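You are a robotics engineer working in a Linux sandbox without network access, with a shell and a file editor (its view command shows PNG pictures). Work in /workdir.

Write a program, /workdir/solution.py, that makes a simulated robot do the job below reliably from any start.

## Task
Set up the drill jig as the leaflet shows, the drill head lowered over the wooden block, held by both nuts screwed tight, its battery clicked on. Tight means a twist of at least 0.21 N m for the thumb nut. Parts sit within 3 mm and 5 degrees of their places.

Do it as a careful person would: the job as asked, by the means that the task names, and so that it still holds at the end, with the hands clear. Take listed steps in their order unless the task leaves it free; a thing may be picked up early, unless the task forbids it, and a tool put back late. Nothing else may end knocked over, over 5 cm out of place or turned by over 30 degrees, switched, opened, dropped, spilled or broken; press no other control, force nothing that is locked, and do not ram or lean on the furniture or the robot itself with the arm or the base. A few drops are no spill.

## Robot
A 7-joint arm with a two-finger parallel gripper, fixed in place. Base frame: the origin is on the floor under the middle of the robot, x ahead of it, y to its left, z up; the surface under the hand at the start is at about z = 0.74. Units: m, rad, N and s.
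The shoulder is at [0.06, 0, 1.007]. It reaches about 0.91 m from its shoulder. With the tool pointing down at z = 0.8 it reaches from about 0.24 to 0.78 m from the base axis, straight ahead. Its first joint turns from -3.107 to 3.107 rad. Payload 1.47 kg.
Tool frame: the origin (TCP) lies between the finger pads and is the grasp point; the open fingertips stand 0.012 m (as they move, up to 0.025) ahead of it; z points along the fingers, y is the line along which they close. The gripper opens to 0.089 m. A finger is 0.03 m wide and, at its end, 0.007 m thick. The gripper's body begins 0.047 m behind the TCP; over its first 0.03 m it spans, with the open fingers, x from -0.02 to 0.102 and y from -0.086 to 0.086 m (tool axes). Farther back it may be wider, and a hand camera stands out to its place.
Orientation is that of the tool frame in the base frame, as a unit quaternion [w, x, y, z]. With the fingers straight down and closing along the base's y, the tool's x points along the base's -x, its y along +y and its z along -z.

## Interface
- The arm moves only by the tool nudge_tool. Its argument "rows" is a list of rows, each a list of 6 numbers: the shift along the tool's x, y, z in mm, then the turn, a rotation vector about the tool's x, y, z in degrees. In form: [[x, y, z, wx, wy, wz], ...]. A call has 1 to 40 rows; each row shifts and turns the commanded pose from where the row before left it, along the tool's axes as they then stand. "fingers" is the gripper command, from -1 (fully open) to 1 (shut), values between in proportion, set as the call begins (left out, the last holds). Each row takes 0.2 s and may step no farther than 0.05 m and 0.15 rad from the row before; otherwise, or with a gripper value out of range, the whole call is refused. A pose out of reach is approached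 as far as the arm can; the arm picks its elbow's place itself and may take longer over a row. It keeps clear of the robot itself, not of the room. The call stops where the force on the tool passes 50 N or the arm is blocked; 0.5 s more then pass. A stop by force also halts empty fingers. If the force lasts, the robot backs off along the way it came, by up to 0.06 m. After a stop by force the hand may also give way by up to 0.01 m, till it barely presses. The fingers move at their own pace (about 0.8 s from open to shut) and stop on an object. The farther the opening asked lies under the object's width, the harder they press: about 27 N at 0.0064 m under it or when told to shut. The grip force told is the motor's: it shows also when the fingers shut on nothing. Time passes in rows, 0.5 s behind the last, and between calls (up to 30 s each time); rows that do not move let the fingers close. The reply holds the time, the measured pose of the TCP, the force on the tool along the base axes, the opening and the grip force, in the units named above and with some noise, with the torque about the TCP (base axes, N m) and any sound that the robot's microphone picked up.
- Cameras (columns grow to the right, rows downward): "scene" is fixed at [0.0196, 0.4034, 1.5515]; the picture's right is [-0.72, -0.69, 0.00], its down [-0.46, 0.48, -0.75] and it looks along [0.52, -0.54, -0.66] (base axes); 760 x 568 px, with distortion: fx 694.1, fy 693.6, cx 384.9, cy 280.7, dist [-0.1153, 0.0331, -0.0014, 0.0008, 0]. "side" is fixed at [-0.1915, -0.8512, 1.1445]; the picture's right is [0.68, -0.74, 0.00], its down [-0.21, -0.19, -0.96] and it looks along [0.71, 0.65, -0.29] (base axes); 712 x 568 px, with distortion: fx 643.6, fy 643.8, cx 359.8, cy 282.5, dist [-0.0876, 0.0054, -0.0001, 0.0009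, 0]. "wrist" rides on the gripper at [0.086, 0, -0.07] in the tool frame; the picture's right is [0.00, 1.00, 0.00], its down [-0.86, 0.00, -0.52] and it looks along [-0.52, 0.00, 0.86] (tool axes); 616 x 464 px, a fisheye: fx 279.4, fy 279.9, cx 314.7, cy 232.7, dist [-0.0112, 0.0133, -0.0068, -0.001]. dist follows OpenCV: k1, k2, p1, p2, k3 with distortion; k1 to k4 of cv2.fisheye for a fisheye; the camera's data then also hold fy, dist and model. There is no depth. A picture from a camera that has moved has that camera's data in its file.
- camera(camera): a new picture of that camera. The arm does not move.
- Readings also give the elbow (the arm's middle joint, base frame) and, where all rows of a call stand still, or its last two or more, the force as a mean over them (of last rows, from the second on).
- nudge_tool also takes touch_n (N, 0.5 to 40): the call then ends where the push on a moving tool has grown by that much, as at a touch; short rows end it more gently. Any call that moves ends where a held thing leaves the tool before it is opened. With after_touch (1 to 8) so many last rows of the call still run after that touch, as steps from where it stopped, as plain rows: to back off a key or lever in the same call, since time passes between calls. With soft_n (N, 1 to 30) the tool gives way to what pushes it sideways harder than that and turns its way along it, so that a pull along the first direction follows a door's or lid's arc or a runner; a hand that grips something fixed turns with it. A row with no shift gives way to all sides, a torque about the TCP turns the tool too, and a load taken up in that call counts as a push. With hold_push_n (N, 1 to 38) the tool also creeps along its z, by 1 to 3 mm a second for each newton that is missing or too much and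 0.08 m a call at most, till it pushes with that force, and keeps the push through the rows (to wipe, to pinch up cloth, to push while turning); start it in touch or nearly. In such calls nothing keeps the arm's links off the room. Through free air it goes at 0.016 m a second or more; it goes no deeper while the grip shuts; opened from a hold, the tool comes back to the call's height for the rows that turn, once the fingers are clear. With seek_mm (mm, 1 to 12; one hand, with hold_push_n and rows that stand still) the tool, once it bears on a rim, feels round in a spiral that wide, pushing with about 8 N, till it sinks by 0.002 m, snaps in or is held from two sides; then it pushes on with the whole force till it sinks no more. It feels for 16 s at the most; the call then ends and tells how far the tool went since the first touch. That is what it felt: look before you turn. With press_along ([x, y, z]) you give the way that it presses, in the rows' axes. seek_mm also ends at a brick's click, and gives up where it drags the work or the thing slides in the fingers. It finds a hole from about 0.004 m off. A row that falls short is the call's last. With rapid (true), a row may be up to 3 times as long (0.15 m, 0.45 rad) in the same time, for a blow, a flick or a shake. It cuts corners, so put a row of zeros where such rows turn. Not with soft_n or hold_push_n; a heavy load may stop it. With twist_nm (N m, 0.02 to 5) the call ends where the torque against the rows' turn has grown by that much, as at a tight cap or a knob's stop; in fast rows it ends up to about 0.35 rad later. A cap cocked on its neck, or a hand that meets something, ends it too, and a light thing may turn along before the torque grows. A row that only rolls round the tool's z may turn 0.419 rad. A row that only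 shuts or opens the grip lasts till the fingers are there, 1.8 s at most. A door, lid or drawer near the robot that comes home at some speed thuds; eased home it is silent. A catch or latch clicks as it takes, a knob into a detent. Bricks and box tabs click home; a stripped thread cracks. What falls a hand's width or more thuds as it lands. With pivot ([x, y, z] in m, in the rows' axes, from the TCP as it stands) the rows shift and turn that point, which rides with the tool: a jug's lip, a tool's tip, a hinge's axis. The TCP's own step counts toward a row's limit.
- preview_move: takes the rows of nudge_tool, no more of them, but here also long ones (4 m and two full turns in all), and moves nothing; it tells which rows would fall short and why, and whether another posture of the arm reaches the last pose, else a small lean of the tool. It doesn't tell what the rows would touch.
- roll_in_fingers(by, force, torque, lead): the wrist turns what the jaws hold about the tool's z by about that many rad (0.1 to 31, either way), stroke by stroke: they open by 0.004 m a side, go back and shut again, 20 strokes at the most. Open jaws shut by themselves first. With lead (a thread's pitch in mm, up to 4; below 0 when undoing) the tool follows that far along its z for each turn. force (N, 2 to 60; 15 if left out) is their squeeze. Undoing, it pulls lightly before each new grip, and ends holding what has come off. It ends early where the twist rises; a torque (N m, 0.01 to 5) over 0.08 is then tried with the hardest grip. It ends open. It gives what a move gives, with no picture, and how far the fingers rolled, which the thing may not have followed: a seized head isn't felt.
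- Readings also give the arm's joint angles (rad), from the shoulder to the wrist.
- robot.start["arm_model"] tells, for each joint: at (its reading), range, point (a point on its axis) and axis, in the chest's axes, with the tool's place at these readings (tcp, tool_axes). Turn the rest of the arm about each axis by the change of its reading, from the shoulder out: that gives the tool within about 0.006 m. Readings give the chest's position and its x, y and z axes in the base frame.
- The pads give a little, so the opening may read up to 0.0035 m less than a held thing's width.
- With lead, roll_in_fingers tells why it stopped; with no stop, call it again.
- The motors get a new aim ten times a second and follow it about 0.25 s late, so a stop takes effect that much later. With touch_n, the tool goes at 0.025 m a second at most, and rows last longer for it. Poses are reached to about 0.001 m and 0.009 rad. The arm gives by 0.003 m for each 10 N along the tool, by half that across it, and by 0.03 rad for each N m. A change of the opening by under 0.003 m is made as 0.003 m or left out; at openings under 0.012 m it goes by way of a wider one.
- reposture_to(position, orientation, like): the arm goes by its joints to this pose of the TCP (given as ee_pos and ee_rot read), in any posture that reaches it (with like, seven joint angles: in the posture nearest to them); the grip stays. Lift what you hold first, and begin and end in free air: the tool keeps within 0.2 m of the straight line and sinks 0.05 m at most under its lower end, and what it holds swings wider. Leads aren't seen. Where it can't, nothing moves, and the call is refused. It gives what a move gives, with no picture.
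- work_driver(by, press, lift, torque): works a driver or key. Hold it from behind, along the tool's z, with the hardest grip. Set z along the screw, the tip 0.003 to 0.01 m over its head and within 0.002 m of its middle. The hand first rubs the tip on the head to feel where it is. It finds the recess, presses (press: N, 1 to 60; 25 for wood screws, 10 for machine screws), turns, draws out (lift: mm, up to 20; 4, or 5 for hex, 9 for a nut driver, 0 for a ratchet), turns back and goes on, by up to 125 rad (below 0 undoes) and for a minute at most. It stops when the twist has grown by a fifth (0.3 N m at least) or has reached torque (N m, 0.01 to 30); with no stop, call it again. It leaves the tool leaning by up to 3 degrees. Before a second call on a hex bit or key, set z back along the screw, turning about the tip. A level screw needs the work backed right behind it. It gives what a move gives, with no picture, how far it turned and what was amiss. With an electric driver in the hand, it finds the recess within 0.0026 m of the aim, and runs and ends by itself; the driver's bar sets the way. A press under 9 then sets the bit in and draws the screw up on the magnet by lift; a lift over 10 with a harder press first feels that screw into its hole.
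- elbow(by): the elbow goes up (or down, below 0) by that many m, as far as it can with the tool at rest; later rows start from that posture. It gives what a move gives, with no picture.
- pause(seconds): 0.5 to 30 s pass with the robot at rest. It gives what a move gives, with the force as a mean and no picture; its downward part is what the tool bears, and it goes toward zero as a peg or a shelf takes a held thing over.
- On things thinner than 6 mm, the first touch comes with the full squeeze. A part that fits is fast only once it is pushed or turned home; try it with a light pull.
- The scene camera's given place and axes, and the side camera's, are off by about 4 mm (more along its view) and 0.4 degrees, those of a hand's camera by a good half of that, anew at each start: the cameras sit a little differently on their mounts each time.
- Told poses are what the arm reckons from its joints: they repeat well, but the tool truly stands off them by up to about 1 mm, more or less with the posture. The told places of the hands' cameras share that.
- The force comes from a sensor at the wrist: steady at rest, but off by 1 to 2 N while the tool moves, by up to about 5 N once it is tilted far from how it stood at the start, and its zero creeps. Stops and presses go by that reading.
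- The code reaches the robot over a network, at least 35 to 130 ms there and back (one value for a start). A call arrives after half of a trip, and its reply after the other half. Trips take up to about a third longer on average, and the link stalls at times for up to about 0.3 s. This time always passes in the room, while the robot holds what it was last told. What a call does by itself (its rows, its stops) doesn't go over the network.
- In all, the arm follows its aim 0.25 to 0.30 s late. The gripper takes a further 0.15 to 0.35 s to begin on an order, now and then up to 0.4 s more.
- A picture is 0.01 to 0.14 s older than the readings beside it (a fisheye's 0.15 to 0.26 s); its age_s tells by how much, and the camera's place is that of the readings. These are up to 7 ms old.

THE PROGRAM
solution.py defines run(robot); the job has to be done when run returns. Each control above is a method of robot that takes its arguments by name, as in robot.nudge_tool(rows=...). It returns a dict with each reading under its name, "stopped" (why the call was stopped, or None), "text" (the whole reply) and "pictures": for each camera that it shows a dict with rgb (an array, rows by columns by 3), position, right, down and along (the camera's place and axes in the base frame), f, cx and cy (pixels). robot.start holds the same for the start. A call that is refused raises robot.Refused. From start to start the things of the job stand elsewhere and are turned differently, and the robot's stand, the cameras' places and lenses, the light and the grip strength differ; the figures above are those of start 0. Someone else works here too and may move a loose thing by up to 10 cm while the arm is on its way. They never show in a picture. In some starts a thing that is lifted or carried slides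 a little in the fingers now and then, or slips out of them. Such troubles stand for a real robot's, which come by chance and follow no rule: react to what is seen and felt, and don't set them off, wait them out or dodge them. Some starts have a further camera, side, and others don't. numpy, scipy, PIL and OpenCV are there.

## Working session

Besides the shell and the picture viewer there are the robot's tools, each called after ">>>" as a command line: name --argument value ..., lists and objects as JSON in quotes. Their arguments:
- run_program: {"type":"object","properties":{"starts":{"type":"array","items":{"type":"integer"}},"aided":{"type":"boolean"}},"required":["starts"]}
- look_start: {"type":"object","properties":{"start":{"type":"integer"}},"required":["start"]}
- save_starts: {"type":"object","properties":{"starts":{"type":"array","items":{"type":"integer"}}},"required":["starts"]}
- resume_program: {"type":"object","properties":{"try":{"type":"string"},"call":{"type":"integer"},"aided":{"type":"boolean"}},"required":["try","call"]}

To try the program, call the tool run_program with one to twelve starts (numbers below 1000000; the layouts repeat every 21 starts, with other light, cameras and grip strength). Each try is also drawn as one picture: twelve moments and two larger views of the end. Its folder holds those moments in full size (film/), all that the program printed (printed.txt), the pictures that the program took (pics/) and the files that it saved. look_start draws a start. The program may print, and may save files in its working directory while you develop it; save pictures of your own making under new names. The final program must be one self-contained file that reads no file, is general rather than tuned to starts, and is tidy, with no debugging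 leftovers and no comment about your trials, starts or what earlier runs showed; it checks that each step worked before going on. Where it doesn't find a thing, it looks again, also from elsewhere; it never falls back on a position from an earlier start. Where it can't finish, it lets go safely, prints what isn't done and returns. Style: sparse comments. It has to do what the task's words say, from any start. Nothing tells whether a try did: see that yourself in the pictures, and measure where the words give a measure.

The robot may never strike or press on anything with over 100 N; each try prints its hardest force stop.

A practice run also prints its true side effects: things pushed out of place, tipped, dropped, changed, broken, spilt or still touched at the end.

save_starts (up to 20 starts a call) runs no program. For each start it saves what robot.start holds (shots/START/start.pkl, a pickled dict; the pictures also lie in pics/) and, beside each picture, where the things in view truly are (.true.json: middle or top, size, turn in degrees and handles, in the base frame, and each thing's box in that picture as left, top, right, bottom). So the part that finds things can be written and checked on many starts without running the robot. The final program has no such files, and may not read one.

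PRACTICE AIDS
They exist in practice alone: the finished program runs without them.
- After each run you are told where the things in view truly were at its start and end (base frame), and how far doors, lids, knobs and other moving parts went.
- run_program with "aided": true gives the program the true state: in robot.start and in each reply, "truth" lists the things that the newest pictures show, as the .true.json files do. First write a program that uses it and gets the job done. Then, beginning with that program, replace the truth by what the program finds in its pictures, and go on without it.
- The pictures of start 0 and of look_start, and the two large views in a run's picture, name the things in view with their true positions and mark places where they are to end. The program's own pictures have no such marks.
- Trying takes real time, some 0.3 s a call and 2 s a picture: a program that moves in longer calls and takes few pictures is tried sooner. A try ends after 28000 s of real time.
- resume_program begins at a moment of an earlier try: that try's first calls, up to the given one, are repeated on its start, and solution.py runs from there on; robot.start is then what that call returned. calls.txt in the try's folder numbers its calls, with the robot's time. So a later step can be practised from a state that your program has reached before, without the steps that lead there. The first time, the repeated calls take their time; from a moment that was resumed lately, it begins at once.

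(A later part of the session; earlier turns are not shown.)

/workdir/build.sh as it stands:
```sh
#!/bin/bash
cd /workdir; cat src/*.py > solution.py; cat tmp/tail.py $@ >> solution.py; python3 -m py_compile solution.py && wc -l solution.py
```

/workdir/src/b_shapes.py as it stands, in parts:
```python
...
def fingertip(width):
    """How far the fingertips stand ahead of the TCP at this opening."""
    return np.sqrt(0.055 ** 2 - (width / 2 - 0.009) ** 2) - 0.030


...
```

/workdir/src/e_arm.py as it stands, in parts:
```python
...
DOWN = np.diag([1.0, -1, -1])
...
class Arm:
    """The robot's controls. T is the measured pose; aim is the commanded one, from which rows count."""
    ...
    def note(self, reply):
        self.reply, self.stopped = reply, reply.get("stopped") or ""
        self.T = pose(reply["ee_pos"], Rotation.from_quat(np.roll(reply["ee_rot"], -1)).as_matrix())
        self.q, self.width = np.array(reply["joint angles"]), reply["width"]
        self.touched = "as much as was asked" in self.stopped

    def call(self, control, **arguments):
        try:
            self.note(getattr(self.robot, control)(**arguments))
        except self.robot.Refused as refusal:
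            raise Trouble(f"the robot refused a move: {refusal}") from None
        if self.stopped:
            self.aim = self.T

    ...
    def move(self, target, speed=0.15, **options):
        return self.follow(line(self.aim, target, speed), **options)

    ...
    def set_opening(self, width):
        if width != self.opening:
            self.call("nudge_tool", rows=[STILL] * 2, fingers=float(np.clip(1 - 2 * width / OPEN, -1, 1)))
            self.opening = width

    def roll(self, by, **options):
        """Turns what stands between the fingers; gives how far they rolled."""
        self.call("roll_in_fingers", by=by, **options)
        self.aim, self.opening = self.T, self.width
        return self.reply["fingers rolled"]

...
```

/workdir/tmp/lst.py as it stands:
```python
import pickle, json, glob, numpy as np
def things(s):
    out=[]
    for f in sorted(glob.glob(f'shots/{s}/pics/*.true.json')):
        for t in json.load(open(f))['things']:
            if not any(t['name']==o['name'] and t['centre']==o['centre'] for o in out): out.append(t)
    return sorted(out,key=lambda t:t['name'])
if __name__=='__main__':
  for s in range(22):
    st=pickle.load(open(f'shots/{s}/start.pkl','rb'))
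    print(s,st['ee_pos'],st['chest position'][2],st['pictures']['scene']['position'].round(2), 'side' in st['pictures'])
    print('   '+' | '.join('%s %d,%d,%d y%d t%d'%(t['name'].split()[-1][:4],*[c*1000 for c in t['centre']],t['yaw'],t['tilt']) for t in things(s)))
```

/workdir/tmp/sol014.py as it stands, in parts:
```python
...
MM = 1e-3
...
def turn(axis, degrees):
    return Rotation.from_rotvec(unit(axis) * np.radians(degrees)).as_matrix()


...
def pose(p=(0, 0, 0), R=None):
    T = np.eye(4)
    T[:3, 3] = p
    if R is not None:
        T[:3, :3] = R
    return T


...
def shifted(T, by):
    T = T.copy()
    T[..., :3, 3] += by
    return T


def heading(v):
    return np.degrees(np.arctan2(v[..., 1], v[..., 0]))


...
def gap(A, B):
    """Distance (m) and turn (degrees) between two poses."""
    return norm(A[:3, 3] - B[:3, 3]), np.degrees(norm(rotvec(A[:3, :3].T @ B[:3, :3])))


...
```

```bash
cd /workdir; cat src/g_place.py src/h_job.py
```

```text
# ---------------------------------------------------------------- getting about and keeping track

AREA = np.array([0.16, -0.84]), np.array([0.96, 0.6])
CLEAR = 0.024


class Workplace:
    """What is known of the things on the bench, and the moves and looks that keep it up to date."""

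    def __init__(self, robot):
        self.arm = Arm(robot)
        self.chain, self.lens = self.arm.chain, self.arm.lens
        self.things, self.jig, self.bare = [], None, None
        self.held, self.way = None, None

    def besides(self, thing):
        return [t for t in self.things if t is not thing]

    def loose(self, kinds=PARTS):
        return [t for t in self.things if t.kind in kinds and not t.fitted]

    def missing(self, kind):
        return PARTS[kind] - sum(t.kind == kind for t in self.things + [self.held] if t)

    def bearing(self, point):
        return heading(point[:2] - self.chain.shoulder[:2])

    def spare(self, poses):
        """The room that the hand, and what it holds, has in each pose."""
        spare = hand_room(poses, self.arm.width, self.things, BENCH, 3)
        if self.held:
            spare = np.minimum(spare, part_room(poses @ inv(self.way.hold), self.held.shape, self.things, BENCH))
        return spare

    def free_above(self, T, q):
        """The lowest pose over this one that has room all round, or the roomiest in reach, and its posture."""
        poses = np.array(rising(T, 0.33))
        postures, reached = self.chain.solve(poses, q)
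        reached[0] = True
        best = np.argmax(np.where(np.cumprod(reached), np.minimum(self.spare(poses), CLEAR), -1))
        return poses[best], postures[best]

    def route(self, start, end):
        """Postures to pass through: the arm rears back at the shoulder as far as it must to clear everything."""
        ends = self.spare(self.chain.forward(np.array([start, end]))[0]).min()
        best = (0.0, None)
        for back in sorted(itertools.product((0, 0.12, 0.25, 0.4, 0.6), repeat=2), key=sum):
            stops = [start, start - back[0] * np.eye(7)[1], end - back[1] * np.eye(7)[1], end]
            q = np.vstack([np.linspace(a, b, int(np.abs(b - a) @ [30, 30, 20, 20, 15, 15, 5]) + 2)
                           for a, b in zip(stops, stops[1:])])
            spare = min(self.spare(self.chain.forward(q)[0]).min(), link_room(self.chain, q, self.things).min() + 0.02)
            if spare > best[0]:
                best = spare, [stop for stop, by in zip(stops[1:], back) if by]
            if spare > 0.75 * min(ends, CLEAR):
                break
        if best[1] is None:
            raise Trouble("there is no free way for the arm")
        return best[1]

    def rise(self):
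        above = self.free_above(self.arm.T, self.arm.q)[0]
        if gap(above, self.arm.T)[0] > MM:
            self.arm.move(above)

    def travel(self, target, q=None):
        """Brings the hand to free air above the pose."""
        postures, reached = self.chain.solve(target[None], q)
        if not reached[0]:
            raise Trouble("a place is out of reach")
        above, end = self.free_above(target, postures[0])
        self.rise()
        for stop in self.route(self.arm.q, end):
            self.arm.swing_to(self.chain.forward(stop[None])[0][0], stop)
        self.arm.swing_to(above, end)

    def look_down(self, spot, height):
        """A view from over the spot, or from as near it as the arm gets with ease."""
        outward, poses, costs = turn(Z, self.bearing(spot)), [], []
        for lean, by in itertools.product((28, 10, -8), np.arange(-0.4, 0.31, 0.025)):
            R = outward @ turn(Y, -lean) @ DOWN
            poses.append(pose(np.append(spot[:2], BENCH + height) + by * outward[:, 0] - R @ self.lens.mount[:3, 3], R))
            costs.append(10 * abs(by - 0.002 * (28 - lean)) + (28 - lean) / 40)
        q, reached = self.chain.solve(np.array(poses))
        best = np.argmin(np.where(reached, costs + 3 * awkwardness(self.chain, q), np.inf))
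        self.travel(poses[best], q[best])
        return self.arm.look()

    def look_round(self, spot, height, distance, bearings):
        return [self.look_down(spot + turn(Z, self.bearing(spot) + b) @ X * distance, height) for b in bearings]

    def look_everywhere(self, again):
        """Views of all the bench in reach; the second time they are taken from other places."""
        rings = [(0.62, (-48, -16, 16)), (0.4, (40, -10, -60))] if again else [(0.45, (-55, -15, 35)), (0.7, (22, -10, -42))]
        return [self.look_down(self.chain.shoulder + turn(Z, b) @ X * radius, 0.35)
                for radius, bearings in rings for b in bearings]

    def survey(self):
        views = []
        for again in (False, True):
            views += self.look_everywhere(again)
            self.lens.learn_bench(views)
            self.things += find({"jig": 1}, Floor(views, [], *AREA, 4 * MM))
            if self.things:
                break
        else:
            raise Trouble("the jig is not to be seen")
        self.jig = self.things[0]
        self.jig.T[2, 3] = BENCH + PLATE * MM
        self.things += filter(None, [find_leaflet(views, np.array([0.6, -0.5]), np.array([1.15, 0.5]))])
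        close = []
        for yaw in (-135, -45, 45, 135):
            R = turn(Z, self.bearing(self.jig.p) + yaw) @ DOWN
            self.travel(pose(self.jig.p + 0.19 * Z - 0.02 * R[:, 0], R))
            close.append(self.arm.look())
        calibrate(self.lens, self.jig, close + nearest_views(views, self.jig.p, 2), [])
        views += close
        tall = find({"head": 1, "sleeve": 2}, Floor(views, self.things, *AREA, 3 * MM), 0.6)
        self.things += find(dict.fromkeys(RACKS, 1), Floor(views, self.things + tall, *AREA, 3 * MM), 0.6)
        self.search(views, *AREA)
        self.bare = bare_bench(Floor(views, [], *AREA, 0.01), self.things)
        log_world(self)

    def search(self, views, low, high):
        for kind in filter(self.missing, PARTS):
            floor = Floor(views, self.things, low, high, (2 if SHAPES[kind].radius < 0.04 else 3) * MM)
            found = find({kind: self.missing(kind)}, floor)
            log("search", kind, [(t.p * 1000, round(float(t.score), 2), err(t)) for t in found]) if self.bare is not None else 0
            self.things += found

    def recheck(self, views, spot):
        """Forgets loose things that these views show to be gone, and seeks what is missing round the spot."""
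        for thing in self.loose():
            if is_gone(thing, views, self.besides(thing)):
                log("GONE", thing.kind, thing.p * 1000, err(thing))
                self.things.remove(thing)
        self.search(views, spot[:2] - 0.25, spot[:2] + 0.25)

    def inspect(self, thing):
        """Looks closely at a loose thing from both sides; tells whether it is still there."""
        views = self.look_round(thing.p, thing.p[2] - BENCH + 0.19, 0.07, (100, -100))
        self.recheck(views, thing.p)
        if thing in self.things:
            score, seen = settle(thing.kind, look_alikes(thing.kind, thing.T), views, self.besides(thing))
            log("inspect", thing.kind, score, twist(thing.T, seen.T) * SC, "err", err(seen))
            if score > 0.7:
                thing.T = resting(seen)
                return views
            self.things.remove(thing)
        return []

    def seek_lost(self, kind, spot):
        """Looks for a part that has gone: near the spot first, then everywhere."""
        wanted = self.missing(kind)
        if wanted and spot is not None:
            self.recheck(self.look_round(spot, 0.3, 0.1, (180, 60, -60)), spot)
        if wanted and self.missing(kind) >= wanted:
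            views = self.look_round(self.jig.p, 0.26, 0.12, (45, 135, -135, -45))
            self.recheck(views, self.jig.p)
            if kind in ROUND and self.missing(kind) >= wanted:
                self.things += find_on_jig(kind, self.jig, views, self.things)
        views = []
        for again in (False, True):
            if wanted and self.missing(kind) >= wanted:
                views += self.look_everywhere(again)
                self.search(views, *AREA)


# ---------------------------------------------------------------- the job

TIGHT, THREAD_PITCH, NUT_TRAVEL = 0.33, 1.25, 7.5 * MM


def handy_rests(thing):
    """The turns in which to set a part down; one that lies upside down is righted by two quarter turns."""
    if thing.kind == "head":
        return [ON_SIDE, ON_SIDE.T]
    return [ON_END, ON_END.T] if thing.T[2, 2] < -0.5 else [UP]


class Job(Workplace):
    def __init__(self, robot):
        super().__init__(robot)
        self.seats = leaflet_steps()
        self.home, self.failed_grasps, self.cleared = self.arm.T, [], []

    def planner(self, thing):
        return Planner(self.chain, thing, self.besides(thing), self.failed_grasps)

    def free_goals(self, thing, rests, lifted=0.0):
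        """Sets of poses in which the part would lie handy on free bench, the best spot first."""
        spots, clearance = self.bare
        for other in self.besides(thing):
            clearance = np.minimum(clearance, other.distance(spots, 0.3) - 0.3 * other.shape.high[2])
        reach = norm(spots[:, :2] - self.chain.shoulder[:2])
        worth = np.minimum(clearance, thing.shape.radius + 0.06) - np.abs(reach - 0.42) / 3 - norm(spots - thing.p) / 12
        for _ in range(3):
            spot = spots[np.argmax(worth)]
            worth = np.where(norm(spots - spot) < 0.08, -1, worth)
            yield np.array([pose(spot + (height_of_middle(thing.kind, R) + lifted) * Z, turn(Z, yaw) @ R)
                            for R in rests for yaw in range(0, 360, 15)])

    def plan_handier(self, planner):
        """A transfer to a place and pose from which the planner's part is easier to take."""
        thing = planner.thing
        choices = [(handy_rests(thing), 0)]
        if thing.kind == "head":
            return planner.carry("fetch", list(self.free_goals(thing, *choices[0])), 0.06) or planner.slide()
        if thing.T[2, 2] < 0.5:
            choices += [(handy_rests(thing), 8 * MM), ([level(thing.kind, thing.T)[:3, :3]], 0)]
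        ways = (planner.carry(purpose, list(self.free_goals(thing, *choice)), 0.06)
                for purpose in ("fetch", "nip") for choice in choices)
        return next(filter(None, ways), None)

    def plan(self, thing, seat):
        """What to move next and how: the part to its seat or to a handier place, or else a neighbour out of its way."""
        def way_among(others):
            planner = Planner(self.chain, thing, others, self.failed_grasps)
            return planner.carry("fit", seat.goals(self.jig), seat.entry + 0.02, seat.allows) or self.plan_handier(planner)

        way = way_among(self.besides(thing))
        if way:
            return thing, way
        apart = {other: other.distance(apply(thing.T, thing.shape.skin), 0.2).min() for other in self.loose()}
        neighbours = [other for other in sorted(apart, key=apart.get) if other is not thing and apart[other] < 0.15]
        if neighbours and way_among([other for other in self.besides(thing) if other not in neighbours]):
            for other in sorted(neighbours, key=self.cleared.count):
                way = self.inspect(other) and self.plan_handier(self.planner(other))
                if way:
                    self.cleared.append(other)
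                    return other, way
        raise Trouble(f"there is no way to take hold of the {thing.kind}")

    def holding(self):
        return self.held and self.arm.width > self.way.width - 5 * MM

    def pick(self, thing, way):
        arm = self.arm
        self.failed_grasps.append(thing.T @ way.approach)
        self.travel(shifted(thing.T @ way.approach, 0.03 * Z), way.q)
        view = arm.look()
        self.recheck([view], thing.p)
        was = thing.T
        met = align(thing, [view], self.besides(thing), stiffness((2, 2, 0.2), (0.2, 0.2, 3)))
        log("pick", thing.kind, way.purpose, "lean %.0f pitch %.0f askew %.0f" % (angle((was @ way.approach)[:3, 2], -Z), angle(way.hold[:3, 2], -Z), gap(way.hold, way.approach)[1]), met, twist(was, thing.T) * SC, "err", err(thing))
        if thing not in self.things or gap(was, thing.T)[0] > 3 * MM:
            raise Trouble(f"the {thing.kind} has moved")
        T = thing.T @ way.approach
        arm.set_opening(way.opening)
        high, low = shifted(T, (arm.aim[2, 3] - T[2, 3] - 5 * MM) * Z), shifted(T, 4 * MM * Z)
        arm.follow([high] + line(high, low, 0.025) + line(low, T, 0.008), touch_n=5)
        if gap(arm.T, T)[0] > 2.5 * MM:
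            raise Trouble(f"the fingers met something on their way to the {thing.kind}")
        arm.set_opening(0)
        log("  width", arm.width / MM, arm.reply["ft_force"], twist(T, arm.T) * SC)
        if not way.width - 4 * MM < arm.width < (way.width + 4 * MM if way.purpose == "fit" else way.opening - 3 * MM):
            arm.set_opening(way.opening)
            raise Trouble(f"the fingers missed the {thing.kind}")
        self.failed_grasps.pop()
        self.things.remove(thing)
        self.held, self.way = thing, way
        way.hold = way.hold @ pose((inv(T) @ arm.T)[:3, 3] * [1, 0, 1])
        # The battery is nearly square, and the fingers tell its sides apart better than the camera.
        if thing.kind == "battery" and way.purpose == "fit" and (arm.width > 41 * MM) != (way.width > 41 * MM):
            log("  QUARTER")
            way.hold, way.width = pose(R=turn(Z, 90)) @ way.hold, arm.width

    def check_hold(self):
        """Looks whether the part has slid in the fingers, and corrects the hold; tells whether it has."""
        arm, thing, way = self.arm, self.held, self.way
        view = arm.look()
        if not self.holding():
            raise Trouble(f"the {thing.kind} slipped out of the fingers")
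        thing.T = arm.T @ inv(way.hold)
        seen = fit_in_hand(thing, view, self.things)
        log_held(self, thing)
        if seen is None:
            return False
        log("  SLID", thing.kind, twist(thing.T, seen) * SC, "prior err", err(thing), "err", err(Thing(thing.kind, seen)))
        thing.T, way.hold = seen, inv(seen) @ arm.T
        return True

    def descend(self, target, slow_at):
        """Lowers the hand toward the pose until it gets there or touches; gives the height that is left."""
        arm = self.arm
        height, poses = arm.aim[2, 3] - target[2, 3], []
        while height > 0:
            height -= (1.6 if np.abs(height - np.array(slow_at)).min() < 6 * MM else 5) * MM
            poses.append(shifted(target, max(height, 0) * Z))
        arm.follow(poses, touch_n=3.5)
        log("  down", arm.touched, twist(target, arm.T) * SC, arm.reply["ft_force"])
        return arm.T[2, 3] - target[2, 3]

    def insert(self, seat):
        """Lowers the held part into its seat, feeling its way where it catches; tells whether it got there."""
        arm, way = self.arm, self.way
        target = middle = way.goal @ way.hold
        entry = seat.entry_over(self.jig, way.goal)
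        taps, caught, seeks = [], np.inf, 2
        while True:
            height = self.descend(target, (0, entry, entry - 0.026))
            if height < seat.slack:
                return True
            if caught - height > 3 * MM:
                caught, middle, taps = height, target, list(seat.taps)
            if taps:
                target = shifted(middle, self.jig.T[:3, :2] @ taps.pop(0) * MM)
                arm.follow([shifted(arm.aim, 3 * MM * Z), shifted(target, (height + 3 * MM) * Z)])
                continue
            if not seeks:
                return False
            seeks -= 1
            arm.seek()
            log("  SEEK", arm.stopped[:60], twist(target, arm.T) * SC)
            target = shifted(target, (arm.T[:3, 3] - target[:3, 3]) * [1, 1, 0])

    def aim_at(self, goal_sets, lift):
        if not any(self.planner(self.held).place(self.way, goals, lift, 1.2 * MM) for goals in goal_sets):
            raise Trouble(f"the {self.held.kind} sits too badly in the fingers")

    def hover(self, seat):
        """Carries the part to just over where it meets the jig, aiming anew if it has slid."""
        way, lift = self.way, seat.entry + 0.02
        self.aim_at(seat.goals(self.jig), lift)
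        for _ in range(4):
            goal = way.goal
            self.travel(shifted(goal @ way.hold, (seat.entry_over(self.jig, goal) + 0.015) * Z), way.goal_q)
            if self.check_hold():
                self.aim_at([goal[None], *seat.goals(self.jig)], lift)
            if np.allclose(goal, way.goal):
                self.arm.move(shifted(goal @ way.hold, (seat.entry_over(self.jig, goal) + 0.015) * Z), 0.08)
                return
        raise Trouble(f"the {seat.kind} keeps sliding in the fingers")

    def let_go(self):
        self.held.T = self.arm.T @ inv(self.way.hold)
        self.held.T = resting(self.held)
        self.things.append(self.held)
        self.held = None
        self.arm.set_opening(self.way.release)
        self.rise()

    def set_down(self):
        way = self.way
        self.travel(shifted(way.goal @ way.hold, 0.03 * Z), way.goal_q)
        self.descend(shifted(way.goal @ way.hold, -0.02 * Z), (0.02,))
        self.let_go()

    def put_in(self, seat):
        for _ in range(3):
            self.hover(seat)
            hanging = self.arm.rest()
            if self.insert(seat) and (seat.kind != "battery" or self.click(hanging)):
                self.let_go()
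                return
        raise Trouble(f"the {seat.kind} would not go in")

    def click(self, hanging):
        """Pushes the battery home; tells whether it then withstands a light pull."""
        arm = self.arm
        start = arm.aim
        for force in (26, 32):
            if not arm.feel(-0.03, force):
                arm.move(start, 0.03)
            log("  press", arm.touched, twist(self.way.goal @ self.way.hold, arm.T) * SC, arm.reply["ft_force"])
            home = arm.T
            for by in np.arange(1, 9) * MM:
                arm.move(shifted(home, by * Z))
                pull, risen = hanging - arm.rest(), arm.T[2, 3] - home[2, 3]
                log("  pull", by / MM, risen / MM, hanging, pull)
                if pull > 2 or risen > 2 * MM:
                    break
            arm.move(home)
            if pull > 2:
                return True
        return False

    def carry_out(self, thing, way, seat):
        arm = self.arm
        self.pick(thing, way)
        if way.purpose == "slide":
            arm.follow(way.path, touch_n=15)
            self.let_go()
        elif arm.feel(0.02, 18, 0.025):
            self.let_go()
            raise Trouble(f"the {thing.kind} is stuck")
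        elif way.purpose == "fit":
            self.put_in(seat)
        else:
            self.set_down()

    def is_seated(self, thing, seat, height=0.0):
        """Looks whether the part sits this high over its seat; if it does not, it is left where it is seen."""
        T, others = shifted(self.jig.T @ seat.T, height * Z), self.besides(thing)
        for second_look in (False, True):
            views = self.look_round(T[:3, 3], T[2, 3] - BENCH + 0.17, 0.1, (0, 180)) if second_look else [self.arm.look()]
            fits = []
            for by in np.arange(-height, min(seat.entry, 0.04) + 4 * MM, 3.75 * MM):
                seen = Thing(thing.kind, shifted(T, by * Z))
                score = align(seen, views, others, stiffness((0.7, 0.7, 2), 2), (2, 1.5, 1, 0.7))
                fits.append((score + colour_match(seen, views, others) + 0.12 * (gap(seen.T, T)[0] < 2.5 * MM), seen.T))
            score, thing.T = max(fits, key=lambda fit: fit[0])
            log("  seated", score, twist(T, thing.T) * SC, "-true", err(Thing(thing.kind, T)), np.array([f[0] for f in fits]))
            if score > 0.8 and gap(thing.T, T)[0] < 2.5 * MM:
                thing.T = T
                return True
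        return False

    def screw(self, seat):
        """Runs the nut down its thread until it is tight."""
        arm, left = self.arm, NUT_TRAVEL
        low = (self.jig.T @ seat.T)[:3, 3] + (fingertip(0.03) - 2 * MM) * Z
        for _ in range(3):
            arm.set_opening(0.04)
            self.travel(pose(low + left * Z, self.jig.T[:3, :3] @ DOWN))
            for _ in range(4):
                arm.move(pose(low + left * Z, swing(arm.aim[:3, 2], -Z) @ arm.aim[:3, :3]), 0.025, touch_n=6)
                rolled = arm.roll(25, torque=TIGHT, lead=THREAD_PITCH)
                left = max(left - rolled / (2 * np.pi) * THREAD_PITCH * MM, 0)
                log("  roll", rolled, (arm.T[:3, 3] - low) / MM, arm.reply["torque"])
                if arm.stopped:
                    break
            tight = "rose to the torque" in arm.stopped
            self.rise()
            if self.is_seated(seat.thing, seat) and tight:
                return
            left = np.clip(seat.thing.p[2] - (self.jig.T @ seat.T)[2, 3], 0, NUT_TRAVEL)
        raise Trouble("a nut would not screw tight")

    def free_hand(self):
        """After a mishap: sets down what is still held, and forgets what has dropped; gives the spot where it did."""
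        arm, spot = self.arm, None
        if self.held:
            arm.rest()
            if self.holding():
                self.rise()
                choices = itertools.product([handy_rests(self.held), [(arm.T @ inv(self.way.hold))[:3, :3]]], (0, 0.015))
                self.aim_at([goals for choice in choices for goals in self.free_goals(self.held, *choice)], 0.04)
                self.set_down()
            else:
                self.held, spot = None, arm.T[:3, 3]
        self.rise()
        arm.set_opening(OPEN)
        return spot

    def fit(self, seat):
        spot, why = None, f"the {seat.kind} would not stay in its place"
        for _ in range(10):
            try:
                dropped = self.free_hand()
                if dropped is not None or not self.loose([seat.kind]):
                    self.seek_lost(seat.kind, spot if dropped is None else dropped)
                if not self.loose([seat.kind]):
                    raise Trouble(f"no {seat.kind} is to be seen")
                thing = min(self.loose([seat.kind]), key=lambda t: norm(t.p - self.chain.shoulder))
                spot = thing.p
                if not self.inspect(thing):
                    continue
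                thing, way = self.plan(thing, seat)
                self.carry_out(thing, way, seat)
                spot = thing.p
                if way.purpose == "fit" and self.is_seated(thing, seat, NUT_TRAVEL * (seat.kind == "nut")):
                    thing.fitted, seat.thing = True, thing
                    return
            except Trouble as trouble:
                log("TROUBLE", trouble)
                snapshot(self)
                why = trouble
        raise Trouble(why)

    def work(self):
        self.survey()
        for seat in self.seats:
            self.fit(seat)
            if seat.kind == "nut":
                self.screw(seat)
            seat.done = True

    def withdraw(self):
        try:
            self.free_hand()
        except Trouble:
            if self.held:
                self.arm.feel(BENCH - self.arm.T[2, 3], 4, 0.025)
                self.let_go()
        self.travel(self.home)


def run(robot):
    job = Job(robot)
    for stage in (job.work, job.withdraw):
        try:
            stage()
        except Exception as trouble:
            print(f"Stopped: {trouble}.")
    undone = [seat.kind for seat in job.seats if not seat.done]
    print("Not done: " + ", ".join(undone) + "." if undone else "The drill jig is set up.")
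```

```bash
cd /workdir; cat tmp/tail.py tmp/x_tight.py; cat tmp/ksim.py
```

```text
# ======== dev tail
import pickle, time, traceback
np.set_printoptions(precision=2, suppress=True, linewidth=250)
SC = np.array([1000] * 3 + [57.3] * 3)
KIND={'waste board':'board','wooden block':'block','stop pin':'pin','depth sleeve':'sleeve','thick washer':'washer','small drill head':'head','thumb nut':'nut','battery pack':'battery'}
DEV = dict(n=0, pics=0, truth=[], t=0, out=None, log=[])
def log(*a):
    if DEV['out'] is None: DEV['out'] = open('log.txt', 'w')
    print('%d/%d/%.0fs' % (DEV['n'], DEV['pics'], DEV['t']), *[round(float(x), 2) if isinstance(x, (float, np.floating)) else x for x in a], file=DEV['out'], flush=True)
def err(th):
    c = [th.p - t['centre'] for t in DEV['truth'] if KIND.get(t['name']) == th.kind]
    return (min(c, key=norm) * 1000).round(1) if c else None
def log_world(job):
    snapshot(job)
    log('jig', job.jig.p * 1000, heading(job.jig.T[:3, 0]), 'mount', twist(job.lens.told, job.lens.mount) * SC)
    log(' | '.join('%s %d,%d,%d %.2f' % (t.kind, *(t.p * 1000), getattr(t, 'score', 0)) for t in job.things))
def log_held(job, t):
    log('  held err', err(t))
    DEV.setdefault('held', []).append((DEV['pics'], t.kind, t.T, [(x.kind, x.T) for x in job.things]))
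    if not DEV.get('replay'): pickle.dump(DEV['held'], open('held.pkl', 'wb'))
def snapshot(job):
    DEV.setdefault('snaps', []).append((DEV['n'], DEV['pics'], [(t.kind, t.T, t.fitted) for t in job.things], job.arm.q))
    if not DEV.get('replay'): pickle.dump(DEV['snaps'], open('snaps.pkl', 'wb'))
def slim(r):
    return {**r, 'pictures': {n: {k: v for k, v in p.items() if k != 'rgb'} for n, p in (r.get('pictures') or {}).items()}}
class Spy:
    def __init__(self, robot):
        self.r, self.start, self.Refused = robot, robot.start, robot.Refused
    def __getattr__(self, name):
        def f(**k):
            DEV['n'] += 1
            try: r = getattr(self.r, name)(**k)
            except self.Refused as e:
                DEV['log'].append((name, k, str(e))); log('REFUSED', name, e); raise
            DEV['log'].append((name, k, slim(r)))
            if r.get('pictures'): DEV['pics'] += 1; DEV['truth'] = r.get('truth', [])
            DEV['t'] = r.get('time_s', DEV['t'])
            if r.get('stopped') and 'touch_n' not in k: log('STOP', name, r['stopped'])
            for key in r:
                if 'sound' in key or 'heard' in key: log('SOUND', key, r[key])
            return r
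        return f
_run = run
def run(robot):
    t0 = time.process_time()
    try: _run(Spy(robot))
    except Exception:
        log(traceback.format_exc()); print('EXC', traceback.format_exc().splitlines()[-1][:150])
    finally:
        log('cpu', time.process_time() - t0)
        if not DEV.get('replay'): pickle.dump((slim(robot.start), DEV['log']), open('log.pkl', 'wb'))

class TightJob(Job):
    def fit(self, seat):
        if seat.kind == 'battery':
            arm = self.arm
            for s in self.seats[-3:-1]:
                low = (self.jig.T @ s.T)[:3, 3] + (fingertip(0.03) - 2 * MM) * Z
                arm.set_opening(0.04); T = pose(low, self.jig.T[:3, :3] @ DOWN)
                self.travel(T); arm.move(T, .025, touch_n=6); arm.set_opening(0); arm.rest(); t0 = arm.reply['torque'][2]; A = arm.T; out = []
                for a in (.3, .6, .9, 1.2, 1.5, 2, 2.5, 3):
                    arm.move(T @ pose(R=turn(Z, a))); arm.rest(); out.append((round(float(gap(A, arm.T)[1]), 1), round(arm.reply['torque'][2] - t0, 2)))
                    if abs(out[-1][1]) > .3: break
                log('TIGHT', out); arm.move(T); arm.set_opening(.04); self.rise()
        super().fit(seat)
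Job = TightJob
"""kinematic dry run of the planning layer"""
from dev import *
OUT=[]
def log(*a):
    if a[0]=='pick': OUT.append(a[1][:3]+{'fit':'','fetch':'F','slide':'S','nip':'N'}[a[2]]+':'+'/'.join(re.findall(r'\d+',a[3])).replace('0/0/0','-'))
    if a[0]=='TROUBLE':
        OUT.append('<%s>'%a[1])
        if os.environ.get('RAISE'): raise a[1]
err=snapshot=lambda t:None
align=lambda *a,**k:1
colour_match=lambda *a:1
fit_in_hand=log_held=lambda *a:None
class KArm:
    def __init__(s,st):
        s.chain=Chain(st); s.T=s.aim=tool_of(st); s.q=np.array(st['joint angles']); s.width=OPEN; s.lens=Lens(st['pictures']['wrist'],s.T); s.reply={'ft_force':0,'fingers rolled':0}; s.touched=False; s.stopped='rose to the torque'
    def follow(s,P,**k):
        for T in P[2::3]+P[-1:]:
            q,ok=s.chain.solve(T[None],s.q)
            if not ok[0]: raise Trouble('short')
            if abs(q[0]-s.q).max()>.5: OUT.append('JUMP%s%s'%(s.q.round(1),q[0].round(1)))
            s.q=q[0]; s.T=s.aim=T
        return True
    move=Arm.move; feel=Arm.feel
    def swing_to(s,T,q): s.T=s.aim=T; s.q=q
    def set_opening(s,w): s.width=w or s.job.last.width
    def look(s): return None
    def rest(s): pass
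    def call(s,*a,**k): pass
Arm=KArm
import dev
vars(dev).update({k:globals()[k] for k in 'Arm log err snapshot align colour_match fit_in_hand log_held'.split()})
class KJob(Job):
    def recheck(s,*a): pass
    def click(s,*a): return True
    def is_seated(s,*a,**k): return True
    def inspect(s,thing): thing.T=resting(thing); s.look_round(thing.p, thing.p[2] - BENCH + 0.19, 0.07, (100, -100)); return [1]
    def pick(s,thing,way):
        s.last=way
        if way.purpose!='fit': OUT.append('[sp%.0f l%.0f %s]'%(s.chain.spare_reach((thing.T@way.approach)[None])[0]*1e3,link_room(s.chain,way.q[None],s.things)[0]*1e3,way.q.round(1)))
        if way.purpose!='fit': IMS.append(cam.label(topview(s.things,thing.p,.25,330,(thing.T@way.approach,way.opening)),'%s %s'%(s.name,way.purpose)))
        super().pick(thing,way)
IMS=[]
def dry(s,W,only=None):
    st=pickle.load(open(f'/workdir/shots/{s}/start.pkl','rb')); j=KJob(st); j.arm.job=j; j.name=s; j.things+=W; j.jig=W[0]
    g=lattice((.2,-.8,.74),(.95,.55,.74),.01).reshape(-1,3); j.bare=g,np.min([g[:,0]-.19,g[:,1]+.81,.56-g[:,1]],0)
    OUT.clear(); j.look_everywhere(False)
    for seat in j.seats:
        t0=time.time()
        if only and seat.kind not in only:
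            t=j.loose([seat.kind])[0]; t.T=j.jig.T@seat.T; t.fitted=True; seat.thing=t; continue
        try: j.fit(seat)
        except Trouble as e:
            if os.environ.get('RAISE'): raise
            OUT[-7:]=['FAIL']; t=j.held or j.loose([seat.kind])[0]
            if j.held: j.things.append(t); j.held=None
            t.T=j.jig.T@seat.T; t.fitted=True; seat.thing=t; j.arm.swing_to(tool_of(st),np.array(st['joint angles']))
        if time.time()-t0>12: OUT.append('(%.0fs)'%(time.time()-t0))
    print(s,*[o for o in OUT if not o.endswith(':-') and o[3:]!=':10/10/0'],flush=True)
if __name__=='__main__':
    for s in map(int,sys.argv[1:]): dry(s,best_world(s),os.environ.get('ONLY'))
    if IMS: cam.sheet(IMS,4,'/workdir/tmp/k%s.png'%sys.argv[1])
```

```bash
cd /workdir; grep -n -i "TIGHT\|roll\|nut" runs/021_start44/log.txt | cut -c1-250; sed -n 355,385p runs/021_start44/calls.txt | cut -c1-160; cat tmp/dev.py
```

```text
2:30/10/43s jig 583,-200,755 1.48 | leaflet 853,116,740 0.00 | stand 657,-455,739 1.58 | tray 567,-460,740 1.38 | pin rack 654,14,739 1.71 | sleeve 664,177,797 1.50 | sleeve 664,118,797 1.50 | block 755,-61,748 1.71 | board 768,204,746 1.55 | battery
61:303/60/473s inspect nut 1.62 [-0.42 -0.49 -0.55 -0.56 -2.88 -0.  ] err [-1.3  0.6  0. ]
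62:306/61/477s pick nut fit lean 3 pitch 0 askew 130 0.54 [ 0.16 -0.31 -0.01 -0.   -0.   -0.01] err [-1.2  0.3  0.4]
67:326/63/570s   roll 17.1 [-0.42 -0.26  4.58] [0.0, -0.03, 0.01]
68:328/63/630s   roll 7.68 [-0.02  0.44  2.08] [-0.01, 0.0, 0.0]
69:330/63/710s STOP roll_in_fingers the twist at the wrist rose to the torque asked for
70:330/63/710s   roll 13.21 [ 0.08 -0.26  2.38] [0.05, 0.05, 0.01]
72:343/66/724s inspect nut 1.59 [-0.21 -0.49 -0.03  0.   -0.   -0.  ] err [-2.1 -0.2 -0.6]
73:346/67/729s pick nut fit lean 0 pitch 0 askew 130 0.51 [ 0.29 -0.52 -0.04  0.   -0.02 -0.  ] err [-1.8 -0.7 -0. ]
78:365/69/822s   roll 17.45 [0.23 0.04 5.73] [-0.01, 0.02, 0.01]
79:367/69/886s   roll 16.06 [0.33 0.04 2.43] [0.01, 0.04, 0.01]
80:369/69/924s STOP roll_in_fingers the twist at the wrist rose to the torque asked for
81:369/69/924s   roll 4.96 [-0.47 -1.36  0.03] [0.02, 0.03, 0.0]
83:395/70/953s TIGHT [(0.5, 0.11), (0.5, 0.1), (0.8, 0.11), (1.0, 0.1), (1.5, 0.09), (1.8, 0.11), (2.3, 0.12), (2.8, 0.09)]
84:420/70/981s TIGHT [(0.1, 0.01), (0.4, 0.05), (0.7, 0.01), (1.0, 0.1), (1.1, -0.03), (1.6, 0.03), (2.1, 0.02), (2.6, 0.11)]
355 743.4 s nudge_tool
356 744.5 s pause
357 747.6 s nudge_tool
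358 749.0 s nudge_tool
359 750.1 s nudge_tool
360 751.2 s pause
361 751.2 s camera
362 753.0 s nudge_tool
363 755.1 s reposture_to
364 757.3 s nudge_tool
365 822.5 s roll_in_fingers
366 823.3 s nudge_tool
367 886.2 s roll_in_fingers
368 887.0 s nudge_tool
369 924.1 s roll_in_fingers
370 925.2 s nudge_tool
371 926.2 s pause
372 926.3 s camera
373 928.0 s nudge_tool
374 929.1 s reposture_to
375 930.4 s reposture_to
376 931.3 s reposture_to
377 933.6 s nudge_tool
378 935.0 s nudge_tool
379 936.1 s pause
380 937.7 s nudge_tool
381 938.8 s pause
382 939.6 s nudge_tool
383 940.7 s pause
384 942.3 s nudge_tool
385 943.4 s pause
import sys,pickle,glob,json,time,os
sys.path.insert(0,'/workdir/tmp')
for f in sorted(glob.glob('/workdir/src/*.py')): exec(compile(open(f).read(),f,'exec'))
import cam
from lst import things as true_things
np.set_printoptions(precision=2,suppress=True,linewidth=200)
STARTS=[0,1,3,4,5,7,9,10,12,15,17,20]
KIND={'waste board':'board','wooden block':'block','stop pin':'pin','depth sleeve':'sleeve','thick washer':'washer','small drill head':'head','thumb nut':'nut','battery pack':'battery'}
def tool_of(r):
    q=r['ee_rot']; return pose(r['ee_pos'],Rotation.from_quat(q[1:]+q[:1]).as_matrix())
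def survey(s):
    st=pickle.load(open(f'/workdir/shots/{s}/start.pkl','rb')); L=pickle.load(open(f'/workdir/runs/008_start{s}/log.pkl','rb'))
    lens=Lens(st['pictures']['wrist'],tool_of(st)); V=[View(lens,c,r['ee_pos'],r['width']) for r,c,_ in L]; lens.learn_bench(V[:6])
    return lens,V,L
def true_jig(s):
    o=np.mean([t['centre'] for t in true_things(s%21) if 'sleeve' in t['name']],0)-[.08,.35,0]
    return pose([o[0],o[1],.756],turn(Z,-90))
def true_world(s):
    J=true_jig(s); W=[Thing('jig',J)]
    for k,d in (('stand',(75,-255)),('tray',(-15,-260)),('sleeve rack',(80,350)),('pin rack',(80,220))): W.append(Thing(k,shifted(J,np.array([*d,-16])*MM)))
    for t in true_things(s%21):
        th=Thing(KIND[t['name']],pose(t['centre'],turn(Z,t['yaw'])@turn(X,t['tilt']))); th.tilt=t['tilt']; W.append(th)
    return W
def overlay(v,things,P=None,half=.1,N=400,others=()):
    if P is None: k=1; c=np.array([308,232]); im=v.image.copy(); sz=(616,464)
    else:
        c=v.pixels(np.asarray(P,float)); k=N/2/(half/v.pixel_size(P)); sz=(N,N)
        im=cv2.warpAffine(v.image,np.array([[k,0,N/2-k*c[0]],[0,k,N/2-k*c[1]]]),sz,flags=cv2.INTER_CUBIC)
    im=(255*(im.clip(0,255)/255.)**0.7).astype('uint8')
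    for t in things:
        for a in (v.outline(t,[o for o in others if o is not t],pitch=min(2.5,5/k))[1]-c)*k+np.array(sz)/2: cv2.circle(im,(int(round(a[0])),int(round(a[1]))),0,(0,255,255),-1)
    return im
SC = np.array([1000] * 3 + [57.3] * 3)
def runlog(name):
    return pickle.load(open(rundir(name)+'/log.pkl','rb'))
def rundir(name): return sorted(glob.glob(f'/workdir/runs/{name}'))[-1]
def withpic(name,k,r):
    f=sorted(glob.glob(rundir(name)+'/pics/*_wrist.png'),key=lambda f:int(os.path.basename(f).split('_')[0]))[k]
    return {**r,'pictures':{'wrist':{**r['pictures']['wrist'],'rgb':cv2.imread(f)[...,::-1].copy()}}}
STD={'time_s','ee_pos','ee_rot','ft_force','torque','width','grip_force','joint angles','elbow','chest position','chest axes','text','pictures','truth','mean force',"joints allow a turn about the tool's z of"}
def calls(name,a,b):
    st,L=runlog(name); T=tool_of(st); t=0
    for i,(n,k,r) in enumerate(L,1):
        if n=='camera' or isinstance(r,str): continue
        A=T
        for row in k.get('rows',[]): A=A@pose(np.array(row[:3])*MM,spin(np.radians(row[3:])))
        if n=='reposture_to': A=tool_of(dict(ee_pos=k['position'],ee_rot=k['orientation']))
        N=tool_of(r)
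        if a<=i<=b: print(i,n[:5],len(k.get('rows',[])),'%.1fs'%(r['time_s']-t),{x:np.round(y,2).tolist() for x,y in k.items() if x not in('rows','position','orientation','like','seconds')},'ask',(twist(T,A)*SC)[:3].round(1),'err',(twist(A,N)*SC).round(1),'F',np.round(r.get('mean force',r['ft_force']),1),'w%.1f'%(r['width']*1000),'Mz',r['torque'][2],{x:str(y)[:110] for x,y in r.items() if x not in STD and y is not None and not x.startswith('stopped in')} or '')
        T=N; t=r['time_s']
def runviews(name,mount=None):
    """lens, {picture number: view} with .truth"""
    st,L=runlog(name); st=withpic(name,0,st); lens=Lens(st['pictures']['wrist'],tool_of(st)); V={}; last=st
    for i,(n,k,r) in enumerate(L,1):
        if isinstance(r,str): continue
        if n!='camera': last=r; continue
        j=len(V)+1; V[j]=View(lens,withpic(name,j,r)['pictures']['wrist'],np.array(last['ee_pos']),last['width']); V[j].truth=r.get('truth',[]); V[j].width=last['width']; V[j].call=i
    lens.learn_bench([V[j] for j in range(1,7)])
    l=open(rundir(name)+'/log.txt').read(); m=np.array(re.search(r'mount \[(.*?)\]',l).group(1).split(),float)/SC
    lens.mount=twisted(lens.told,m); return lens,V
def truth_thing(v,kind,near=None):
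    t=min((t for t in v.truth if KIND.get(t['name'])==kind),key=lambda t:norm(t['centre']-(v.tool[:3,3] if near is None else near)))
    return Thing(kind,pose(t['centre'],turn(Z,t['yaw'])@turn(X,t['tilt'])))
import re
def topview(W,c,half,N=400,hand=None):
    im=np.full((N,N,3),235,np.uint8); k=N/2/half
    px=lambda p:np.rint(np.stack([N/2-(p[...,1]-c[1])*k,N/2-(p[...,0]-c[0])*k],-1)).astype(np.int32)
    col=dict(grey=(120,120,120),blue=(70,110,200),brass=(220,180,40),brown=(120,70,40),wood=(220,190,140),red=(200,30,30),orange=(240,120,20))
    P=[(apply(t.T,p.skin(.004)),col[p.colour]) for t in W for p in t.shape.pieces]
    for s,cl in sorted(P,key=lambda p:p[0][:,2].max()):
        h=cv2.convexHull(px(s)); cv2.fillConvexPoly(im,h,cl); cv2.polylines(im,[h],True,(0,0,0))
    for r in (.724,.8,.87): cv2.circle(im,tuple(map(int,px(np.array([.06,0,0])))),int(r*k),(255,0,0))
    cv2.line(im,tuple(map(int,px(np.array([.06,0,0])))),(N//2,N//2),(0,160,0))
    if hand is not None:
        for p,T,_,_ in hand_pieces(hand[1]): cv2.polylines(im,[cv2.convexHull(px(apply(hand[0]@T,p.skin(.01))))],True,(255,0,255))
    return im
def best_world(s):
    W=true_world(s); f=f'/workdir/tmp/world{s}.pkl'
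    W[4].T=shifted(W[0].T,np.array([70,215,-16])*MM)
    if os.path.exists(f):
        for k,T in pickle.load(open(f,'rb')):
            if k=='leaflet': W.append(Thing(k,T))
            for w in W:
                if w.kind==k and getattr(w,'tilt',0) and norm(w.p-T[:3,3])<.006: w.T=pose(w.p,T[:3,:3])
    else: W.append(Thing('leaflet',pose([.91,0,.74],turn(Z,-90))@LEAN))
    for w in W:
        if w.kind=='washer' and not w.tilt: w.T[2,3]+=.0005
    return W
```

```bash
cd /workdir; cat runs/021_start59/log.txt | cut -c1-260 | head -60
```

```text
30/10/43s jig [ 534.11 -200.81  755.71] -90.05 mount [-1.65 -1.36 -0.16  0.06 -0.04 -0.09]
30/10/43s jig 534,-200,755 1.44 | leaflet 859,-42,743 0.00 | stand 608,-455,739 1.27 | sleeve rack 519,-416,738 1.17 | pin rack 604,14,738 1.68 | tray 382,565,729 0.67 | sleeve 614,178,796 1.46 | sleeve 614,119,796 1.37 | block 304,65,748 1.60 | board 731,11,7
36/12/80s inspect pin 1.54 [-0.16 -0.22 -0.36 -0.   -0.01  2.25] err [-1.1 -1.5 -0.3]
39/13/85s pick pin fit lean 0 pitch 0 askew 170 0.73 [-0.02  0.14 -0.01  0.01  0.03 -0.11] err [-1.1 -1.4 -0. ]
42/13/90s   width 14.0 [0.1, 0.2, 0.4] [-0.28 -0.82 -0.16 -0.03  0.09  0.06]
45/13/94s STOP reposture_to the held thing left the tool; the commanded pose is now the measured one
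45/13/94s SOUND heard thud
45/13/94s TROUBLE the held thing left the tool
56/16/106s search pin [(array([ 570.98, -102.29,  762.43]), 1.38, array([-1. , -0.3, -0.6]))]
64/18/116s inspect pin 1.36 [-0.16 -0.04  0.96 -0.01 -0.    0.17] err [-1.2 -0.3  0.4]
64/18/116s TROUBLE there is no way to take hold of the pin
72/20/154s inspect pin 1.39 [-0.03  0.   -0.35  0.   -0.    0.15] err [-1.2 -0.3  0. ]
72/20/154s TROUBLE there is no way to take hold of the pin
80/22/191s inspect pin 1.39 [ 0.08  0.01 -0.78  0.   -0.    0.04] err [-1.1 -0.3 -0.7]
80/22/191s TROUBLE there is no way to take hold of the pin
88/24/228s inspect pin 1.39 [-0.16 -0.06  0.74 -0.   -0.   -0.14] err [-1.3 -0.4 -0. ]
88/24/228s TROUBLE there is no way to take hold of the pin
96/26/266s inspect pin 1.41 [ 0.12 -0.05 -0.18  0.   -0.    0.02] err [-1.2 -0.4 -0.2]
96/26/266s TROUBLE there is no way to take hold of the pin
104/28/304s inspect pin 1.39 [-0.07 -0.06 -0.44  0.    0.    0.3 ] err [-1.2 -0.5 -0.6]
104/28/304s TROUBLE there is no way to take hold of the pin
112/30/342s inspect pin 1.4 [ 0.07  0.23  0.46 -0.   -0.   -0.35] err [-1.2 -0.3 -0.2]
112/30/342s TROUBLE there is no way to take hold of the pin
120/32/380s inspect pin 1.38 [-0.14 -0.23 -0.04  0.   -0.    0.33] err [-1.3 -0.5 -0.2]
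120/32/380s TROUBLE there is no way to take hold of the pin
128/34/418s inspect pin 1.37 [ 0.13 -0.01 -0.47 -0.   -0.   -0.52] err [-1.2 -0.5 -0.7]
128/34/418s TROUBLE there is no way to take hold of the pin
129/34/452s cpu 4568.79
```

```bash
cd /workdir; cat > tmp/x_tight2.py <<'EOF'

def _run(robot):
    st = robot.start
    def T_of(r): return pose(r["ee_pos"], Rotation.from_quat(np.roll(r["ee_rot"], -1)).as_matrix())
    arm = Arm.__new__(Arm); arm.robot = robot
    arm.note(robot.pause(seconds=.5)); arm.aim = arm.T; arm.opening = arm.width
    def nuts():
        r = robot.camera(camera='scene'); return sorted([t for t in r['truth'] if t['name'] == 'thumb nut'], key=lambda t: t['centre'][1])
    N = nuts(); print(N)
    def show(tag, k):
        t = nuts()[k]; print(k, tag, 'yaw', t['yaw'], 'z', t['centre'][2], '|', arm.stopped[:70], arm.reply.get('fingers rolled'), arm.reply['torque'], 'hand', round(float(heading(arm.T[:3, 0])), 1), arm.reply.get('heard'))
    for k in (0, 1):
        R = turn(Z, -90) @ DOWN
        if gap(pose(R=R), pose(R=arm.T[:3, :3]))[1] > 90: R = turn(Z, 90) @ DOWN
        T = pose(np.array(N[k]['centre']) + [-.001, 0, 0] + (fingertip(0.03) - 2 * MM) * Z, R)
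        arm.set_opening(.04); arm.move(shifted(arm.aim, (1.02 - arm.aim[2, 3]) * Z)); arm.move(pose([*T[:2, 3], 1.02], R))
        show('start', k)
        for tq in (.15, .21, .26):
            arm.set_opening(.04); arm.move(T, .025, touch_n=6)
            arm.roll(1, torque=tq, lead=1.25); show('roll %.2f' % tq, k)
        arm.set_opening(.04); arm.move(T, .025, touch_n=6); arm.set_opening(0)
        arm.call('nudge_tool', rows=[[0, 0, 0, 0, 0, 1]] * 15, twist_nm=.22); show('turn .22', k)
        for tq in (.1, .15, .2, .25, .3, .4):
            arm.set_opening(.04); arm.move(T, .025, touch_n=6)
            arm.roll(-.5, torque=tq, lead=-1.25); show('undo %.2f' % tq, k)
            if not arm.stopped: break
EOF
./build.sh tmp/x_tight2.py
```

```text
1898 solution.py
```

>>> resume_program --try "021_start44" --call 372 --aided true

```text
start 44: the program ran to its end; ended at 1163 s after 74 calls; force stops 0; side effects: none; picture: runs/022_start44/film.png
truly, at the start (base frame, m): waste board middle [0.77, 0.206, 0.746], turned 110.0 degrees; wooden block middle [0.756, -0.061, 0.749], turned -109.0 degrees; stop pin middle [0.689, -0.281, 0.764], turned 136.0 degrees; depth sleeve middle [0.665, 0.18, 0.797], turned -90.0 degrees; thick washer middle [0.565, -0.386, 0.758], turned -84.0 degrees; stop pin middle [0.506, -0.216, 0.764], turned -46.0 degrees; depth sleeve middle [0.665, 0.12, 0.797], turned -90.0 degrees; thick washer middle [0.569, -0.476, 0.75], turned -96.0 degrees; small drill head middle [0.66, -0.455, 0.827], turned -90.0 degrees; thumb nut middle [0.389, -0.371, 0.748], turned 26.0 degrees; thumb nut middle [0.472, -0.483, 0.748], turned 60.0 degrees; battery pack middle [0.366, -0.472, 0.757], turned -103.0 degrees
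truly, at the end (base frame, m): waste board middle [0.584, -0.2, 0.762], turned 90.0 degrees; wooden block middle [0.585, -0.2, 0.777], turned -90.0 degrees; stop pin middle [0.552, -0.235, 0.768], turned 128.0 degrees; depth sleeve middle [0.584, -0.278, 0.805], turned -138.0 degrees; thick washer middle [0.585, -0.122, 0.875], turned -112.0 degrees; stop pin middle [0.552, -0.165, 0.768], turned 0.0 degrees; depth sleeve middle [0.585, -0.123, 0.805], turned -129.0 degrees; thick washer middle [0.584, -0.278, 0.875], turned -119.0 degrees; small drill head middle [0.585, -0.2, 0.862], turned -90.0 degrees; thumb nut middle [0.585, -0.122, 0.886], turned 47.0 degrees; thumb nut middle [0.585, -0.278, 0.886], turned 46.0 degrees; battery pack middle [0.366, -0.472, 0.757], turned -103.0 degrees; leaflet middle [0.951, 0.11, 0.873], turned -95.0 degrees
[{'name': 'thumb nut', 'centre': [0.585, -0.278, 0.886], 'size': [0.03, 0.029, 0.016], 'yaw': 33.0, 'tilt': 0, 'foot_top_z': [0.878, 0.894]}, {'name': 'thumb nut', 'centre': [0.585, -0.122, 0.886], 'size': [0.03, 0.029, 0.016], 'yaw': 36.0, 'tilt': 0, 'foot_top_z': [0.878, 0.894]}]
0 start yaw 33.0 z 0.886 |  None [0.02, 0.0, 0.0] hand -90.2 None
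0 roll 0.15 yaw 33.0 z 0.886 | the twist at the wrist rose to the torque asked for 0.017 [0.02, 0.02, 0.0] hand -91.1 None
0 roll 0.21 yaw 30.0 z 0.886 | the twist at the wrist rose to the torque asked for 0.349 [0.04, 0.02, 0.0] hand -113.6 None
0 roll 0.26 yaw 25.0 z 0.886 | the twist at the wrist rose to the torque asked for 0.349 [0.0, -0.02, -0.01] hand -118.2 None
0 turn .22 yaw 25.0 z 0.886 | stopped in row 3: the torque grew by the amount asked; the commanded p None [0.02, 0.06, -0.05] hand -90.3 None
0 undo 0.10 yaw 28.0 z 0.886 | the twist at the wrist rose to the torque asked for -0.017 [0.05, -0.04, -0.01] hand -82.6 None
0 undo 0.15 yaw 31.0 z 0.886 | the twist at the wrist rose to the torque asked for -0.175 [0.04, 0.02, -0.01] hand -78.4 None
0 undo 0.20 yaw 36.0 z 0.886 | the twist at the wrist rose to the torque asked for -0.175 [0.05, -0.04, -0.01] hand -73.6 None
0 undo 0.25 yaw 40.0 z 0.886 | the twist at the wrist rose to the torque asked for -0.279 [0.01, 0.05, -0.01] hand -69.6 None
0 undo 0.30 yaw 46.0 z 0.886 |  -0.506 [0.04, 0.03, 0.0] hand -61.2 None
1 start yaw 36.0 z 0.886 |  None [0.07, -0.02, 0.0] hand -90.4 None
1 roll 0.15 yaw 36.0 z 0.886 | the twist at the wrist rose to the torque asked for 0.017 [0.05, 0.03, 0.0] hand -91.3 None
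1 roll 0.21 yaw 35.0 z 0.886 | the twist at the wrist rose to the torque asked for 0.279 [0.08, 0.0, -0.01] hand -109.0 None
1 roll 0.26 yaw 35.0 z 0.886 | the twist at the wrist rose to the torque asked for 0.332 [0.04, 0.0, 0.0] hand -109.8 None
1 turn .22 yaw 35.0 z 0.886 |  None [0.07, 0.02, -0.02] hand -104.8 None
1 undo 0.10 yaw 41.0 z 0.886 | the twist at the wrist rose to the torque asked for 0.0 [0.08, 0.01, -0.01] hand -104.8 None
1 undo 0.15 yaw 41.0 z 0.886 | the twist at the wrist rose to the torque asked for 0.0 [0.08, 0.0, 0.0] hand -90.7 None
1 undo 0.20 yaw 47.0 z 0.886 |  -0.506 [0.09, 0.01, 0.0] hand -61.5 None
```

```bash
cd /workdir; python3 - <<'EOF'
s=open('tmp/x_tight2.py').read()
a=s.index("        for tq in (.15, .21, .26):")
s=s[:a]+'''        def down():
            arm.aim = arm.T; arm.set_opening(.04); arm.move(T, .025, touch_n=6)
        if k == 0:
            for tq in (.33, .33, .4, .5, .7, 1, 1):
                down(); arm.roll(1, torque=tq, lead=1.25); show('roll %.2f' % tq, k)
            print(arm.reply['text'][:700])
        else:
            for i in range(4):
                down(); arm.roll(-.7, force=60, torque=1); show('undo', k)
            down(); arm.set_opening(0); show('grip %.4f %.1f' % (arm.width, arm.reply['grip_force']), k)
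            for i in range(30):
                arm.call('nudge_tool', rows=[[0, 0, 0, 0, 0, 2.5]] * 2); print(round(float(heading(arm.T[:3, 0]))), nuts()[k]['yaw'], arm.reply['torque'][2], arm.width, end=' | ')
'''
open('tmp/x_tight2.py','w').write(s.replace("; print(N)",""))
EOF
./build.sh tmp/x_tight2.py
```

```text
1901 solution.py
```

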